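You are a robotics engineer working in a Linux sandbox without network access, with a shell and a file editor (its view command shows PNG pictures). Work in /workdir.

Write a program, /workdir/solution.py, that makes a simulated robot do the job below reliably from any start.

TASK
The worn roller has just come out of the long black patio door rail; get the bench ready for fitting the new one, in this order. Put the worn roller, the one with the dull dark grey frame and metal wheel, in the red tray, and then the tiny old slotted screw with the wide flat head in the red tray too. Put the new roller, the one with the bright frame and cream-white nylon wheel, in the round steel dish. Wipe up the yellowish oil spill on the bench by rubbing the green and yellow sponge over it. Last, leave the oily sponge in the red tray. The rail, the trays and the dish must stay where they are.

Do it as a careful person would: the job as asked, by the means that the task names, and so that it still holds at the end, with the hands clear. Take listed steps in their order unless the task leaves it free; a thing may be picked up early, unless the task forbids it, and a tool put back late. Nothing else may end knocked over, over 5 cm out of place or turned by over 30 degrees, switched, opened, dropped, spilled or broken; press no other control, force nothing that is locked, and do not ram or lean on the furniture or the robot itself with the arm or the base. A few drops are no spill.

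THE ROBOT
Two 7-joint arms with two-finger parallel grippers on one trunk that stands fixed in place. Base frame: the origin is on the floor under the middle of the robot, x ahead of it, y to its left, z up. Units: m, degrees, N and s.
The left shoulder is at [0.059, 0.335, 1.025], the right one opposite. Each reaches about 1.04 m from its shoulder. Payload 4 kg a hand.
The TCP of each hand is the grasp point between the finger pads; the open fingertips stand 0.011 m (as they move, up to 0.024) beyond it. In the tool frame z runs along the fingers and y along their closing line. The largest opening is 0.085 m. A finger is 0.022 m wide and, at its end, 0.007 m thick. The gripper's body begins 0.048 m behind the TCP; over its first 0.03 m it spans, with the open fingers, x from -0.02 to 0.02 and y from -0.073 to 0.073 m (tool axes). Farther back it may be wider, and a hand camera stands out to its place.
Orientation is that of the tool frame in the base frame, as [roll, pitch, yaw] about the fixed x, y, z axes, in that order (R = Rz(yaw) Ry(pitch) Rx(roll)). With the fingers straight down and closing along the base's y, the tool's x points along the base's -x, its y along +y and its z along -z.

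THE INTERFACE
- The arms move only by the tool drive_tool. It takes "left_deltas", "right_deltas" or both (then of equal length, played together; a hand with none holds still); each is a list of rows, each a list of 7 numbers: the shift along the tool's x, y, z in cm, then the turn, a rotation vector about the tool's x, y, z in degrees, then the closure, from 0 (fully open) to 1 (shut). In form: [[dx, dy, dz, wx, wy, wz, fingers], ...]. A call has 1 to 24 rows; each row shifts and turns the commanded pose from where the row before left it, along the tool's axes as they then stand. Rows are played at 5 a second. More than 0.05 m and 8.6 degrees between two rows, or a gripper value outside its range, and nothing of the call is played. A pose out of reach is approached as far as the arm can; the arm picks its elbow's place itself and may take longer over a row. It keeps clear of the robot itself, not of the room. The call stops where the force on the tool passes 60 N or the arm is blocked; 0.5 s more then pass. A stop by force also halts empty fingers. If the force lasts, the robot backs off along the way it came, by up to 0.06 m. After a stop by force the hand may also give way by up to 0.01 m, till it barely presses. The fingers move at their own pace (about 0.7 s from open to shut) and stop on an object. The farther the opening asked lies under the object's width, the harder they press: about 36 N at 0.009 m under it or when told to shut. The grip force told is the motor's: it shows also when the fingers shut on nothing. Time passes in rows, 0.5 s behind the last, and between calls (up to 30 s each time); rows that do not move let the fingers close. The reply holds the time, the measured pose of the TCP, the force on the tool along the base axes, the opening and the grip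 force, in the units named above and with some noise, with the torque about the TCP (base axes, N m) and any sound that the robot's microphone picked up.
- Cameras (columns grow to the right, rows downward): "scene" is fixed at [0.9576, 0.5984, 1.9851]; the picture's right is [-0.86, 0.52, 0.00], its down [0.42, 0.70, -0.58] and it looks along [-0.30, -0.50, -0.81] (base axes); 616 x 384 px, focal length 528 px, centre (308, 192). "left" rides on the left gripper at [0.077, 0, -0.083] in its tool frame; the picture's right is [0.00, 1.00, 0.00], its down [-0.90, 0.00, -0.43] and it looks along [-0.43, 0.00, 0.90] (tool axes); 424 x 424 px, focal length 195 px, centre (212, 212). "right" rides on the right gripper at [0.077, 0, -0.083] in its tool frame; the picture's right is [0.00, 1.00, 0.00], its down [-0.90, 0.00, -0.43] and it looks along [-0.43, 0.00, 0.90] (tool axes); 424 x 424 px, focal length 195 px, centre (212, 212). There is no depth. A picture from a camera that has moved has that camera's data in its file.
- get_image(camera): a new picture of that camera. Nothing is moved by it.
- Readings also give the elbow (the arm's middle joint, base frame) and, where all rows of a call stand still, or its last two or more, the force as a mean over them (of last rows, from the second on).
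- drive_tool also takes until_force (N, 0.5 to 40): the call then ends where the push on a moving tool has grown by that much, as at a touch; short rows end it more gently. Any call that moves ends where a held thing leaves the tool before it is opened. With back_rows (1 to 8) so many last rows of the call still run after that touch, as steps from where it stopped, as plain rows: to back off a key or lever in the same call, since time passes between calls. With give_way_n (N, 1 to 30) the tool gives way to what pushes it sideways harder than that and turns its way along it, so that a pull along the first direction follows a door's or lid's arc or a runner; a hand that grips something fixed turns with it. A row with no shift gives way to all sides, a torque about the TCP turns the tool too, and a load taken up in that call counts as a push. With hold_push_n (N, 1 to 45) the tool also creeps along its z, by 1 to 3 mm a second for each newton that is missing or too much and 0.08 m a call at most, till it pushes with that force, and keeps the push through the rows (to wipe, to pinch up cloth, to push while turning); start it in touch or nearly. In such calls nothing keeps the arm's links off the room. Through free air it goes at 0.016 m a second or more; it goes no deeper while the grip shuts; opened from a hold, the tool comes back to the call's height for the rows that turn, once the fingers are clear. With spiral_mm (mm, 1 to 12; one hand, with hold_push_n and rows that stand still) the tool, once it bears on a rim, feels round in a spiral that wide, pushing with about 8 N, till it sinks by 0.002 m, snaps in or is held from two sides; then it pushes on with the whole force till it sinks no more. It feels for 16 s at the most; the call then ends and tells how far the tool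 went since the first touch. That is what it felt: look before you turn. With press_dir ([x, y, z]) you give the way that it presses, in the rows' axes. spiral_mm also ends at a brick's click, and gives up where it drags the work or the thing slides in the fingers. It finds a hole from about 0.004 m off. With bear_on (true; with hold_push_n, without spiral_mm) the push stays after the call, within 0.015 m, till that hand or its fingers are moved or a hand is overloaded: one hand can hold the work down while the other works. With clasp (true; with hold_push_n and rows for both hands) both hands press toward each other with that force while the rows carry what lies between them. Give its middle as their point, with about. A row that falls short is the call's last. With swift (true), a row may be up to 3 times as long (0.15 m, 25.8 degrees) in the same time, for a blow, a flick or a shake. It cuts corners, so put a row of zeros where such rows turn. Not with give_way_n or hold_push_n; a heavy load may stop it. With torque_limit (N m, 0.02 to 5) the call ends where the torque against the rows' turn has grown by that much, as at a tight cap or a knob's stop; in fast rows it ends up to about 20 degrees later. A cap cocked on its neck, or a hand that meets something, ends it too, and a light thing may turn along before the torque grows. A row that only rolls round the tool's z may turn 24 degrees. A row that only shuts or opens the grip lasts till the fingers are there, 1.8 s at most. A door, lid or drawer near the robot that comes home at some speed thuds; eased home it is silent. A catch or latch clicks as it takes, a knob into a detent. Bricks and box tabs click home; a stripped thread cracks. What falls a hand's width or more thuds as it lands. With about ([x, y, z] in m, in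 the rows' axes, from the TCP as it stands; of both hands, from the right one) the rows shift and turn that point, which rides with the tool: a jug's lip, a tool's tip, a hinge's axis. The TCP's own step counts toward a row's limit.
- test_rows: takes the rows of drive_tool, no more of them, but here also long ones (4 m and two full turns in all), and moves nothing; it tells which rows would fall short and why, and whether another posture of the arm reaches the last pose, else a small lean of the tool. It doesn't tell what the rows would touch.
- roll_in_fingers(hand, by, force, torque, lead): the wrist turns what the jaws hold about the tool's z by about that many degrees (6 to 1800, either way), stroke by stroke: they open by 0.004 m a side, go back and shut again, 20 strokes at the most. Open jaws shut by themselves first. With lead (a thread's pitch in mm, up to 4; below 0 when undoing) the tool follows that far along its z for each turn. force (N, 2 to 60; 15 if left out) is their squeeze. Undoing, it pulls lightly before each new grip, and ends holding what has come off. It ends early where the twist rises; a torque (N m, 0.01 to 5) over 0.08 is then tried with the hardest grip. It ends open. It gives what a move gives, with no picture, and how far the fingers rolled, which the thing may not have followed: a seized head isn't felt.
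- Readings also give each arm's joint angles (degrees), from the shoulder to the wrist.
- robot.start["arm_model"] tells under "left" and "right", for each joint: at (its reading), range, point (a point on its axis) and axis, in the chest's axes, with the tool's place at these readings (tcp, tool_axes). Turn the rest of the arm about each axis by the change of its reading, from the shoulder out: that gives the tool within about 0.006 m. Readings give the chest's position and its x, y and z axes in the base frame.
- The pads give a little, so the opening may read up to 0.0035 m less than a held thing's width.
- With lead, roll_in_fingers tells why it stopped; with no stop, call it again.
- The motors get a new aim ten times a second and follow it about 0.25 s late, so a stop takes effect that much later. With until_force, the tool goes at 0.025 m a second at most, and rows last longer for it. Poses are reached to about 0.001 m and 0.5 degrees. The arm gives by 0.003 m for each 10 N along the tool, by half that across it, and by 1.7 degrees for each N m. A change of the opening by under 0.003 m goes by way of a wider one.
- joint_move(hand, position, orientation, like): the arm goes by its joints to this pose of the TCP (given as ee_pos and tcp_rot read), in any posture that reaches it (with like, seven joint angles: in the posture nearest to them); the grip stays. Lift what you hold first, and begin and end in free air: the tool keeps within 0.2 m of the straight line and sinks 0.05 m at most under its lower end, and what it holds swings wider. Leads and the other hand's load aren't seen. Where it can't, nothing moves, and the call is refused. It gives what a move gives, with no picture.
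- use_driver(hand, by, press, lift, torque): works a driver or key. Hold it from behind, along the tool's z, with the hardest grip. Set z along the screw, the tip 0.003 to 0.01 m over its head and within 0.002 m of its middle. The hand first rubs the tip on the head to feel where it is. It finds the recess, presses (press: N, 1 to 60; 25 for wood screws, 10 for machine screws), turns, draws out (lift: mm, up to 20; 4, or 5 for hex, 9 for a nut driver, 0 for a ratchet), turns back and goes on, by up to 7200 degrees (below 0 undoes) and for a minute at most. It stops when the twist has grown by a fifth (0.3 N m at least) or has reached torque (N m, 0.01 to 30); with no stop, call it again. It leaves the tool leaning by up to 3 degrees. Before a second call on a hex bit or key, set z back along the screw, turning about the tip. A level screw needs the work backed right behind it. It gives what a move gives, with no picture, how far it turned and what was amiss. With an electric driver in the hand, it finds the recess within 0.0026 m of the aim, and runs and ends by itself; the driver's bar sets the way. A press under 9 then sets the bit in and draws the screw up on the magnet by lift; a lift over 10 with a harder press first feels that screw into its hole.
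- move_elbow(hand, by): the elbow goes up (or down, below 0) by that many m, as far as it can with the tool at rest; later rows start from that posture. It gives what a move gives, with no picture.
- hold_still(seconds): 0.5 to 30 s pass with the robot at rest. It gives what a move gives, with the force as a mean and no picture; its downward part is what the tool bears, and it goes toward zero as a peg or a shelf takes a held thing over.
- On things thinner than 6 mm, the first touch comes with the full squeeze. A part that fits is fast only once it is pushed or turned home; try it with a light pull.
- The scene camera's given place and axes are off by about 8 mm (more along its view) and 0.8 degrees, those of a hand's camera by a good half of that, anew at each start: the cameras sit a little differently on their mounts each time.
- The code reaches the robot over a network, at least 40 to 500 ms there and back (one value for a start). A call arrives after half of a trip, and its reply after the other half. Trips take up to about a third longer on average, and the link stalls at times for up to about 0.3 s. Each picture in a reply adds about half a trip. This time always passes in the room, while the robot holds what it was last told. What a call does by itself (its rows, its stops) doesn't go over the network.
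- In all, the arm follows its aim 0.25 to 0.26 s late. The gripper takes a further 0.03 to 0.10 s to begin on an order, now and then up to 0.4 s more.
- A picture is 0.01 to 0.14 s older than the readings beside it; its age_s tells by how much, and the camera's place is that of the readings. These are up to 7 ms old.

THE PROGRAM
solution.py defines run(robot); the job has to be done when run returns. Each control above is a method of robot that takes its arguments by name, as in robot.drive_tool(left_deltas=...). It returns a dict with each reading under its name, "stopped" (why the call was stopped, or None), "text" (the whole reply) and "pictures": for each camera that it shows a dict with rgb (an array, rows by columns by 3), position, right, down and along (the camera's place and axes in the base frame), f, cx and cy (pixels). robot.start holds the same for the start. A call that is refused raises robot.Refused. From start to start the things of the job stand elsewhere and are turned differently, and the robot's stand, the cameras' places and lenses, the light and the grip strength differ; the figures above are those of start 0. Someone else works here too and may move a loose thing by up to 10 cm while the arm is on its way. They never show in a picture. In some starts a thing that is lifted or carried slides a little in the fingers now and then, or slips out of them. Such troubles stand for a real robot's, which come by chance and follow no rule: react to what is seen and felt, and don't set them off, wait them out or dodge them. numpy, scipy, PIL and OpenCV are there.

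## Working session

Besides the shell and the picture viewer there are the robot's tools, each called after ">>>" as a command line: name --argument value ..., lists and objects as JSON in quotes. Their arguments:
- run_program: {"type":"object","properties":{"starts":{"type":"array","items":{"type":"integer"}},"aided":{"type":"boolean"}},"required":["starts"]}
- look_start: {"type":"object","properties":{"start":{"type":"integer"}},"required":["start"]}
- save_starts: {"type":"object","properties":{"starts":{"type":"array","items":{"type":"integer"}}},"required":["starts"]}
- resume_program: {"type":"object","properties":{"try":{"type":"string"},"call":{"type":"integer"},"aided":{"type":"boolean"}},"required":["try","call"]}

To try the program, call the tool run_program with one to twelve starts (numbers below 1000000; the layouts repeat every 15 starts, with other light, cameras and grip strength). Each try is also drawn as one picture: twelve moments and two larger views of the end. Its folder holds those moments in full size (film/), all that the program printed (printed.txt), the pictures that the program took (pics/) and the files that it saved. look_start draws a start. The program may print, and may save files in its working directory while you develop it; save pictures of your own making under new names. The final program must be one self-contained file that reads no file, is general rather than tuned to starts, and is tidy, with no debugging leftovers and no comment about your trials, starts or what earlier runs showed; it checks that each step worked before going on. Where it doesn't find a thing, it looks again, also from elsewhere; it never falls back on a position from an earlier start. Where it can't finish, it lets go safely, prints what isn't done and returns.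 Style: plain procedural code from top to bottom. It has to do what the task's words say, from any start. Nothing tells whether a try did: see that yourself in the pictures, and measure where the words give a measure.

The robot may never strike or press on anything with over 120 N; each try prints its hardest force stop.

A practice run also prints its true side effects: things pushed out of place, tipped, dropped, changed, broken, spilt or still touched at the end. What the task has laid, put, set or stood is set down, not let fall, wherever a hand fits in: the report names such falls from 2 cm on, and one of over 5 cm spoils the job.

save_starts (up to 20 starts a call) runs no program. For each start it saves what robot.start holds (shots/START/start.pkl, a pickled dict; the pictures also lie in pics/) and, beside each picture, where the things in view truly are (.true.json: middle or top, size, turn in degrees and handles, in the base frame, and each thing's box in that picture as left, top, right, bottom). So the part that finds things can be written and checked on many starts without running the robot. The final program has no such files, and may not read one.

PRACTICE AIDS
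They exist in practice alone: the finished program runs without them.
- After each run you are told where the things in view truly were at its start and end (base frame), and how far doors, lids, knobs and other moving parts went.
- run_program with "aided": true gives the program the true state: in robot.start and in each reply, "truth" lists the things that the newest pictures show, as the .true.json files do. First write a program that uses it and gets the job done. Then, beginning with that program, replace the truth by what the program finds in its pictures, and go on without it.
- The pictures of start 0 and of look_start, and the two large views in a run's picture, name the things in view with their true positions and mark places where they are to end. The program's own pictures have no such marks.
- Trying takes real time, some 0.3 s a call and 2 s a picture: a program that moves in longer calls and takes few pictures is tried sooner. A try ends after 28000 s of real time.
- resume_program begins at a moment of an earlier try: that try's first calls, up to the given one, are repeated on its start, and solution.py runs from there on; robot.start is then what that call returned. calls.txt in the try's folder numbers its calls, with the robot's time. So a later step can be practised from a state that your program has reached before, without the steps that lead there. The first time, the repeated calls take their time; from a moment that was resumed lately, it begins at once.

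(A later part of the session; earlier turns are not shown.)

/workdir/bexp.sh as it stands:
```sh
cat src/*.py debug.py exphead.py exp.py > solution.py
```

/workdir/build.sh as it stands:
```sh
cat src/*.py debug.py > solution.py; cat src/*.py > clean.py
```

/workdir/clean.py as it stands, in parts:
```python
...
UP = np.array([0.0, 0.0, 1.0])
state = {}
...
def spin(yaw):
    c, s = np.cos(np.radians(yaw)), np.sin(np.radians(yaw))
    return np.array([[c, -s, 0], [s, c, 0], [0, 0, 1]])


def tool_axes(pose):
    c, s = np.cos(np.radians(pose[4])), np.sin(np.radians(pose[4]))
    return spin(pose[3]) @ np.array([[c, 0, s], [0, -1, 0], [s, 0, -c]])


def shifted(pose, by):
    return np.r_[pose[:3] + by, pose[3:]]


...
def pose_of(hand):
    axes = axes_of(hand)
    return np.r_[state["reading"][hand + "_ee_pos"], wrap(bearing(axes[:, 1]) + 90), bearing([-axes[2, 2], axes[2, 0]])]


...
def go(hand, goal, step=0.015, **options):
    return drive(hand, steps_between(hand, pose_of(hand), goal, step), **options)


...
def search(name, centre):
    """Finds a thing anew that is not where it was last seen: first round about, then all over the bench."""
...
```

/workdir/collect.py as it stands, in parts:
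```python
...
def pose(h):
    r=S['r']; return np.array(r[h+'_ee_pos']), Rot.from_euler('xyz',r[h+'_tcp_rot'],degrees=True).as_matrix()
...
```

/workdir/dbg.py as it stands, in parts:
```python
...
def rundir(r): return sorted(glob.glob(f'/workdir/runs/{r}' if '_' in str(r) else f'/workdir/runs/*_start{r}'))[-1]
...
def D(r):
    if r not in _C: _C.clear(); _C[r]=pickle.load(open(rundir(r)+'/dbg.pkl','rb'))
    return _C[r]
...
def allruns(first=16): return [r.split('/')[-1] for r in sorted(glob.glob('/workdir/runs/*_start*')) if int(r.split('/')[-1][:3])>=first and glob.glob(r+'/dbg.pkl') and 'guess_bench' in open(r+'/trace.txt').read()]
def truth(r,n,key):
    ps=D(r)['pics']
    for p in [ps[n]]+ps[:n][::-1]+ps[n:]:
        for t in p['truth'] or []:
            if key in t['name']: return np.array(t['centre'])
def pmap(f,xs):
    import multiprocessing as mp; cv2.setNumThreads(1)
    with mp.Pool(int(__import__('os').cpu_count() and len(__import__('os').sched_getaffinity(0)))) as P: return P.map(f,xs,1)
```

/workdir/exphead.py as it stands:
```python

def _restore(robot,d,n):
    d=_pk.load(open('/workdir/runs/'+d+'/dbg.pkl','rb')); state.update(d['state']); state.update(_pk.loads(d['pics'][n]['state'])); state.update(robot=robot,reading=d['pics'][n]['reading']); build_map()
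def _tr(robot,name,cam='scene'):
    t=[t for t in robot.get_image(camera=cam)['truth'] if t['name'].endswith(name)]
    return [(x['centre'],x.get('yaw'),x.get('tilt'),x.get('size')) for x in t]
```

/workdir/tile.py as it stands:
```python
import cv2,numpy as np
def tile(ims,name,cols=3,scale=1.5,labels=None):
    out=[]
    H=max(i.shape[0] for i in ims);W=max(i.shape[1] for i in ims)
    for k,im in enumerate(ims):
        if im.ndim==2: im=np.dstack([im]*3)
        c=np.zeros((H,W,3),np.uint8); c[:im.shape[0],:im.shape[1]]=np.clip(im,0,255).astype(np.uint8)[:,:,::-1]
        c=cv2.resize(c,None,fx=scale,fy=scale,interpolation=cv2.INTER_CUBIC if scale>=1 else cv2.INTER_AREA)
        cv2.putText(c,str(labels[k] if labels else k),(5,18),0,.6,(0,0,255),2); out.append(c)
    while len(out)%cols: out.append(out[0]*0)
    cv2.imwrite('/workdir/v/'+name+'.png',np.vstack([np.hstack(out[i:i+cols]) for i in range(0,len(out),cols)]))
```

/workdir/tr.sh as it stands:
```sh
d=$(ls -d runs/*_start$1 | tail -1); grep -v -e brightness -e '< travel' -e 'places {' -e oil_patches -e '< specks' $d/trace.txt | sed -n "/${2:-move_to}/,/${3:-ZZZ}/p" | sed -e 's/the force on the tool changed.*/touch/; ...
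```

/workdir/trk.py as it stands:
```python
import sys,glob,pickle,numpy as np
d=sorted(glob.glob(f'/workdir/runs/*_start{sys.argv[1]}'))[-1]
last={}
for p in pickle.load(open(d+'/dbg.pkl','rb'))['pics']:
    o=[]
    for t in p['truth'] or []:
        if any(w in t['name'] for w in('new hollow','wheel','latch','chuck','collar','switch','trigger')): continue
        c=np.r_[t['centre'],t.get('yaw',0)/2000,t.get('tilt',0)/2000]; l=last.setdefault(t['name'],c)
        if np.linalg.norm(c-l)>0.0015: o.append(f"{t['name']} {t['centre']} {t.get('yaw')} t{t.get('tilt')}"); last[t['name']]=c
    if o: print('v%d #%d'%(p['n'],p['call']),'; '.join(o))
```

```bash
cd /workdir; grep -B8 -A12 '> search sponge' runs/037_start205/trace.txt | grep -e sponge -e '> ' | grep -v -e 'spot [rbwdn]' | cut -c1-190; grep -B8 -A12 '> search new' runs/037_start208/trace.txt | grep -e 'new roller' -e note_ | cut -c1-190; python trk.py 208 | grep -e dish -e nylon
cat > exp.py <<'E'
def run(robot):
    _restore(robot,'037_start214',25)
    state['reading']=robot.start; state['held']=None; h='right'; state['opening'][h]=0.07
    p=pose_of(h); A=tool_axes(p); pl=state['places']['new roller']
    s=-np.sign(spin(pl['yaw'])[:,1]@A[:,1])*pl['side']
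    for k in range(3):
        q=shifted(p,-s*A[:,1]*(0.0125+0.003*k))
        go(h,shifted(q,-0.01*A[:,0]+0.003*s*A[:,1]),0.004); go(h,shifted(q,-0.01*A[:,0]-0.002*s*A[:,1]),0.002)
        go(h,shifted(q,0.01*A[:,0]-0.005*s*A[:,1]),0.01); go(h,shifted(q,0.01*A[:,0]+0.003*s*A[:,1]),0.004)
    go(h,shifted(p,0.06*UP))
E
sh bexp.sh
```

```text
< spot sponge [v34] [0.7805 0.2007 0.8636] 0.008 => None 
< spot sponge [v34] [0.7805 0.2007 0.8636] 0.12 => None 
  < specks [v34] [0.8151 0.1518 0.8636] 0.06 0.8696 => [[0.005318,[0.8521 0.1738 0.8696]],[0.005116,[0.8541 0.1278 0.8696]],[0.0005753,[0.8501 0.1528 0.8696]],[0.000304,[0.8501 0.1998 0.8696
< spot screw [v34] [0.8151 0.1518 0.8636] 0.06 => {at=[0.8151 0.1518 0.8636] side=1 score=0.6214 yaw=154.2} 
< spot sponge [v34] [0.7805 0.2007 0.8636] 0.012 => None 
> search sponge [0.7805 0.2007 0.8636]
  < travel left [  0.7502   0.1725   0.9995 -55.9777  15.    ] => True (3.4s)
  < travel left [ 0.7624  0.2378  0.9995 34.8792 15.    ] => True (4.9s)
  < spot sponge [v35,v36] [0.7805 0.2007 0.8636] 0.19 => {at=[0.7786 0.1994 0.8636] side=1 score=0.369 yaw=16.41} 
< search => {at=[0.7786 0.1994 0.8636] side=1 score=0.369 yaw=16.41} (11.8s)
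< travel left [ 0.3591  0.455   1.1646 21.8014  0.    ] => True (4.8s)
  > look_after new roller
    < spot new roller [v37] [ 0.474  -0.2553  0.8634] 0.035 => None 
    > search new roller [ 0.474  -0.2553  0.8634]
      < spot new roller [v38,v39] [ 0.474  -0.2553  0.8634] 0.19 => {at=[ 0.4734 -0.2541  0.8636] side=1 score=0.3445 yaw=105.4} 
v36 #182 new nylon roller [0.445, -0.122, 0.942] 103.0 t0
v37 #190 new nylon roller [0.473, -0.255, 0.871] 105.0 t0
```

>>> resume_program --try "037_start214" --call 113 --aided true

```text
start 214: the program ran to its end; ended at 265 s after 13 calls; force stops 0; side effects: sponge was laid on the spill, not wiped over it; picture: runs/038_start214/film.png
truly, at the start (base frame, m): worn door roller middle [0.468, 0.083, 0.918], turned -70.0 degrees; red scrap tray middle [0.68, 0.17, 0.875], turned -90.0 degrees; new nylon roller middle [0.927, -0.079, 0.867], turned 150.0 degrees; parts dish middle [0.495, -0.289, 0.882], turned 102.0 degrees; sponge middle [0.726, -0.108, 0.876]; worn wheel at the rail's vice end middle [0.452, 0.099, 0.918], turned to 0.0 degrees (shut 0.0, open 360.0); deck board offcut middle [0.488, 0.234, 0.872], turned -90.0 degrees; driver chuck middle [0.453, -0.429, 0.885], turned to -0.0 degrees (shut 0.0, open 360.0); torque collar middle [0.451, -0.456, 0.885], turned to 80.0 degrees (shut 0.0, open 240.0)
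truly, at the end (base frame, m): worn door roller middle [0.666, 0.147, 0.871], turned 0.0 degrees; red scrap tray middle [0.68, 0.17, 0.875], turned -90.0 degrees; new nylon roller middle [0.558, -0.14, 0.867], turned 125.0 degrees; parts dish middle [0.495, -0.289, 0.882], turned 102.0 degrees; sponge middle [0.726, -0.108, 0.876]; nylon roller wheel middle [0.577, -0.152, 0.867], turned to -77.8 degrees (shut 0.0, open 360.0); flat screwdriver middle [0.751, -0.245, 0.873], turned 173.0 degrees; patio door rail middle [0.479, 0.47, 0.898], turned -90.0 degrees; worn wheel at the rail's vice end middle [0.645, 0.137, 0.871], turned to 2.4 degrees (shut 0.0, open 360.0); blue parts tray middle [0.835, 0.005, 0.868], turned 0.0 degrees; driver chuck middle [0.453, -0.429, 0.885], turned to -0.0 degrees (shut 0.0, open 360.0); torque collar middle [0.451, -0.456, 0.885], turned to 80.0 degrees (shut 0.0, open 240.0); orange front battery latch middle [0.593, -0.498, 0.885], turned to -0.0 degrees (shut 0.0, open 7.0); driver trigger middle [0.489, -0.494, 0.885], slid to -0.0 (shut 0.0, open 0.008); deck board offcut middle [0.488, 0.234, 0.872], turned -90.0 degrees; orange-latched battery middle [0.583, -0.526, 0.885], turned 86.0 degrees
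truly, parts that move: worn wheel at the rail's vice end turns from 0 (shut) to 360 (open) degrees: 0 at the start, 0 to 2.4 on the way, 2.4 at the end; driver chuck turns from 0 (shut) to 360 (open) degrees: -0 at the start, -0 to -0 on the way, -0 at the end; torque collar turns from 0 (shut) to 240 (open) degrees: 80 at the start, 80 to 80 on the way, 80 at the end; direction switch slides from 0 (shut) to 14 (open) mm: 14 at the start, 14 to 14 on the way, 14 at the end; driver trigger slides from 0 (shut) to 8 (open) mm: -0 at the start, -0 to -0 on the way, -0 at the end; orange front battery latch turns from 0 (shut) to 7 (open) degrees: -0 at the start, -0 to -0 on the way, -0 at the end; nylon roller wheel turns from 0 (shut) to 360 (open) degrees: -0 at the start, -77.8 to 28.8 on the way, -77.8 at the end; pliers handle turns from 0 (shut) to 26 (open) degrees: 11 at the start, 11 to 11 on the way, 11 at the end
```

```bash
cd /workdir; cat > t23.py <<'E'
import glob,re,numpy as np,collections
R=collections.defaultdict(list)
for d in sorted(glob.glob('runs/0*_start*')):
    if int(d[5:8])<26 or d[5:8] in('029','033','034','035','038'): continue
    try: L=open(d+'/trace.txt').read().split('\n')
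    except: continue
    for k,l in enumerate(L):
        if '> set_down' in l:
            p=np.array(l.split('[')[1].split(']')[0].split(),float)
            e=next(j for j in range(k,len(L)) if '< set_down' in L[j] or j==len(L)-1)
            t=[x for x in L[k:e] if 'until_force=3' in x or 'until_force=4' in x]
            nm=next((x.split('look_after ')[1] for x in L[e:e+4] if '> look_after' in x),None)
            if not t or not nm: continue
            t=[x for x in t if 'changed' in x][:1] or t[-1:]
            z=eval(re.search(r'\[.*?\]',t[0])[0])[2]
            s=next((x for x in L[e:] if '< spot '+nm in x and '0.035' in x),'')
            m=re.search(r'\] \[(.*?)\] 0.035 => \{at=\[(.*?)\]',s)
            dxy=np.linalg.norm((np.array(m[1].split(),float)-np.array(m[2].split(),float))[:2]) if m else -0.001
            R[nm].append((round((z-p[2])*1000,1),round(dxy*1000,1),d.split('start')[1],int(d.split('start')[1])%15,round(p[4])))
for n,v in R.items():
    a=np.array([x[:2] for x in v]); md=np.median(a,0); print(n,len(v),md,[tuple(map(str,x)) for x in v if abs(x[0]-md[0])>3 or x[1]>md[1]+4])
E
python t23.py | tr -d "'"
```

```text
worn roller 71 [0.2 0.9] [(6.4, 4.8, 125531, 11, 0), (4.0, 2.1, 210, 0, 0)]
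screw 70 [0.   0.75] [(0.1, 6.3, 124, 4, 10), (0.0, 5.0, 126, 6, 0), (6.6, -1.0, 127, 7, 30), (-0.4, 6.6, 133, 13, 10), (-0.3, 5.5, 140, 5, 10), (-0.3, 6.7, 178, 13, 0), (-0.3, 8.8, 223, 13, 10)]
new roller 75 [0.  0.8] [(5.2, 2.2, 134, 14, 60), (5.9, 1.3, 214, 4, 60)]
sponge 76 [3.1  2.95] [(4.9, 11.7, 140, 5, 24), (3.8, 18.6, 151, 1, 4), (8.2, 5.4, 158744, 14, 52)]
screwdriver 22 [0.1 0.9] [(6.0, 1.5, 133, 13, 16), (6.3, 1.7, 133, 13, 12), (3.9, 0.9, 156, 6, 12)]
```

```bash
cd /workdir; for s in 125531 210; do sh tr.sh $s 'close_on worn' '< move_to' | grep -v -e '< spot [^w]' -e plan_grip  | cut -c1-130 | grep -e '#' -e set_down -e 'spot worn' | head -24; done; python -c "
from dbg import *
ims=[]
for r in (125531,210,209):
    for n in (13,14):
        ims.append(D(r)['pics'][n]['rgb'][150:350,112:312])
tile(ims,'o1',6,1.3)"
```

```text
 #34 left 3 t 116.1 [0.4567, 0.0989, 0.9876] F [0.7, 0.1, 0.1] w 0.0692 g 0.0 
 #35 left 2 t 117.4 [0.4552, 0.0971, 0.9876] F [0.6, 0.4, 0.6] w 0.0692 g 0.0 
 #36 left 7 uf=5 t 119.7 [0.4542, 0.0983, 0.9566] F [-0.4, -1.0, 0.4] w 0.0692 g 0.0 
 #37 left 1 uf=6 t 120.7 [0.4555, 0.0975, 0.9566] F [0.0, -0.3, 0.0] w 0.0692 g 0.0 
 #38 left 5 uf=4 t 122.6 [0.4551, 0.0983, 0.9357] F [-0.3, 0.0, 0.3] w 0.0692 g 0.1 
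 #39 left 6 t 125.0 [0.4552, 0.0991, 0.9365] F [0.9, -0.4, 0.2] w 0.0412 g 41.7 
 #40 left 4 t 126.7 [0.4555, 0.0986, 0.9553] F [0.3, -0.2, -0.8] w 0.0412 g 41.5 
 #41 hold_ left 0 t 128.6 [0.4554, 0.0987, 0.9549] F [-0.3, -0.6, -0.2] w 0.0412 g 41.4 
 #42 left 4 t 130.2 [0.4557, 0.1002, 0.9887] F [0.5, -0.9, -0.5] w 0.0412 g 41.7 
 #43 left 10 t 133.2 [0.6544, 0.241, 0.9606] F [0.0, -0.3, -1.0] w 0.0412 g 41.6 
 #44 pic v13 left
 > set_down [ 0.6623 0.1373 0.8885 315.0185 0.3 ]
 #45 left 5 t 136.5 [0.6609, 0.1354, 0.9324] F [0.5, 0.7, -0.6] w 0.0412 g 41.4 
 #46 left 1 uf=6 t 137.6 [0.663, 0.1378, 0.9329] F [0.2, -0.7, -1.9] w 0.0412 g 41.3 
 #47 left 7 uf=4 t 139.8 [0.6619, 0.1389, 0.9013] F [-0.2, 0.1, -1.1] w 0.0412 g 42.0 
 #48 left 9 uf=3 t 141.9 [0.6624, 0.1385, 0.8949] F [-0.2, -0.4, 0.3] w 0.0412 g 41.5  row 6 : touch
 #49 left 5 t 143.7 [0.6623, 0.138, 0.895] F [0.4, 0.2, 0.7] w 0.0473 g 0.2 
 #50 left 5 t 145.6 [0.6629, 0.1392, 0.9553] F [-0.8, 0.3, 0.0] w 0.0473 g 0.1 
 < set_down => None (18.3s)
 #51 left 3 t 147.8 [0.663, 0.1393, 0.9552] F [-0.7, 0.1, 0.2] w 0.085 g 0.0 
 #52 pic v14 left
 < spot worn roller [v14] [0.6813 0.1285 0.8702] 0.035 => {at=[0.6771 0.1309 0.8637] score=0.4957 yaw=-45.65} 
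 #34 left 3 t 123.0 [0.5039, 0.1483, 0.9849] F [0.3, 0.5, -0.4] w 0.07 g 0.0 
 #35 left 2 t 124.3 [0.5054, 0.149, 0.9866] F [-0.9, 0.0, -0.4] w 0.07 g 0.1 
 #36 left 6 uf=5 t 126.4 [0.5047, 0.1499, 0.9566] F [0.6, 0.6, -0.6] w 0.07 g 0.1 
 #37 left 5 uf=4 t 128.2 [0.5045, 0.1494, 0.937] F [0.1, 0.4, 0.5] w 0.07 g 0.0 
 #38 left 6 t 130.7 [0.5047, 0.1496, 0.9374] F [0.0, -0.6, -0.3] w 0.0418 g 32.2 
 #39 left 4 t 132.4 [0.504, 0.1494, 0.9552] F [0.4, 0.0, -0.2] w 0.0418 g 32.4 
 #40 hold_ left 0 t 134.3 [0.5041, 0.1494, 0.9548] F [-0.5, -0.2, -0.9] w 0.0418 g 32.1 
 #41 left 4 t 136.0 [0.5049, 0.1494, 0.9902] F [-0.4, -0.1, -1.0] w 0.0418 g 32.2 
 #42 left 10 t 138.9 [0.7018, 0.2933, 0.9592] F [1.1, -0.1, -0.8] w 0.0409 g 32.6 
 #43 pic v13 left
 > set_down [ 0.6969 0.1921 0.8894 359.9942 0.3 ]
 #44 left 11 t 143.6 [0.6966, 0.1922, 0.935] F [1.2, 0.3, -1.6] w 0.0409 g 32.1 
 #45 left 7 uf=4 t 145.9 [0.6971, 0.1918, 0.9016] F [0.0, 0.0, 0.0] w 0.0409 g 32.1 
 #46 left 9 uf=3 t 148.0 [0.6975, 0.1914, 0.8934] F [-0.3, 0.6, -1.6] w 0.0409 g 32.0  row 6 : touch
 #47 left 5 t 150.4 [0.6971, 0.1921, 0.8932] F [-0.2, -0.2, 0.6] w 0.0476 g 0.1 
 #48 left 6 t 152.4 [0.6971, 0.1911, 0.953] F [0.5, 0.2, 1.0] w 0.0476 g 0.0 
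 < set_down => None (32.2s)
 #49 left 3 t 154.3 [0.6972, 0.1913, 0.9531] F [-0.6, -0.2, 0.3] w 0.0852 g 0.1 
 #50 pic v14 left
 < spot worn roller [v14] [0.7174 0.1974 0.8677] 0.035 => {at=[0.7159 0.1988 0.8637] score=0.4737 yaw=-0.9094} 
```

View /workdir/v/o1.png

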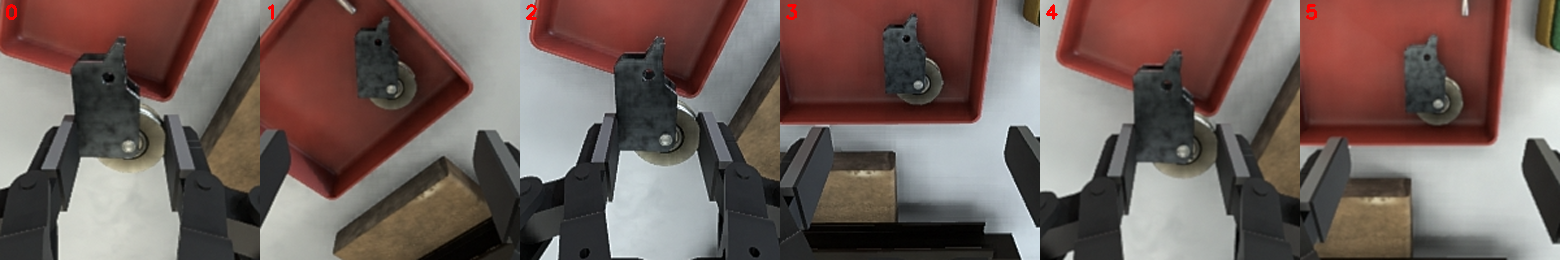

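```bash
cd /workdir; cat > t24.py <<'E'
from dbg import *
import re
K={'worn roller':'worn door','new roller':'new nylon','screw':'slotted screw','sponge':'sponge'}
def one(r):
    L=open(rundir(r)+'/trace.txt').read().split('\n'); out=[]; last=None; g=None
    for k,l in enumerate(L):
        m=re.search(r'pic v(\d+)',l)
        if m:
            n=int(m[1]); p=D(r)['pics'][n]
            if g and len(p.get('load',[])) and g[0] in K:
                st=pickle.loads(p['state']); h=st['held']; name,at,pose=g
                t=[t for t in p['truth'] or [] if K[name] in t['name']]
                if t and at is not None:
                    a=(at-pose[:3])@spin(pose[3]); b=(np.array(t[0]['centre'])-p['pose'][:3])@spin(p['pose'][3])
                    out.append((r[9:],name,np.round((b-a)*1000).astype(int).tolist(),t[0].get('tilt'),round(pose[4])))
                g=None
            last=n
        m=re.search(r'> close_on ([a-z ]+) \{.*pose=\[(.*?)\]',l)
        if m: pose=np.array(m[2].split(),float)
        m=re.search(r'> lift ([a-z ]+?) (left|right)',l)
        if m and m[1] in K:
            pose[:3]=eval(re.search(r'\[.*?\]',L[k-1])[0]); g=(m[1],truth(r,last,K[m[1]]),pose.copy())
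    return out
R=sum(pmap(one,[r for r in allruns(26) if r[:3] not in('029','036')]),[])
for n in K:
    v=[x for x in R if x[1]==n]; md=np.median([x[2] for x in v],0)
    print(n,len(v),md,[(x[0],x[2],x[3],x[4]) for x in v if np.linalg.norm(x[2]-md)>2.5])
E
python t24.py
```

```text
worn roller 52 [ 0.  -1.   0.5] [('210', [-1, -1, -2], 5, 0)]
new roller 51 [0. 0. 0.] [('151', [0, -3, 0], 0, 24)]
screw 51 [0. 0. 0.] [('133', [0, 6, 0], 77, 10), ('141', [0, -3, 1], 76, 0), ('148', [-1, 5, 0], 79, 0), ('163', [1, 9, 1], 79, 0), ('171', [0, 4, 1], 77, 0), ('178', [2, 3, 0], 80, 0), ('186', [1, 3, 0], 79, 0), ('201', [0, 3, 1], 79, 0), ('208', [2, 5, 1], 77, 0)]
sponge 52 [ 3.  0. -4.] [('121', [0, 1, -5], None, 4), ('134', [1, -2, -5], None, 16), ('136', [0, 0, -5], None, 4), ('137', [5, 3, -4], None, 52), ('147', [3, 3, -5], None, 24), ('178', [3, -3, -5], None, 24), ('151', [1, -3, -6], None, 4), ('158', [3, 3, -4], None, 36), ('205', [4, 3, -3], None, 52), ('208', [1, 2, -5], None, 24)]
```

```bash
cd /workdir; sh build.sh
python -c "
import random; random.seed(5)
print([random.randrange(20000,60000)*15+k for k in (1,2,3,4,5,6,7,8,9,11,13,14)])"
```

```text
[551101, 652442, 821043, 328504, 757730, 544821, 350977, 454193, 411294, 665486, 761113, 542399]
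```

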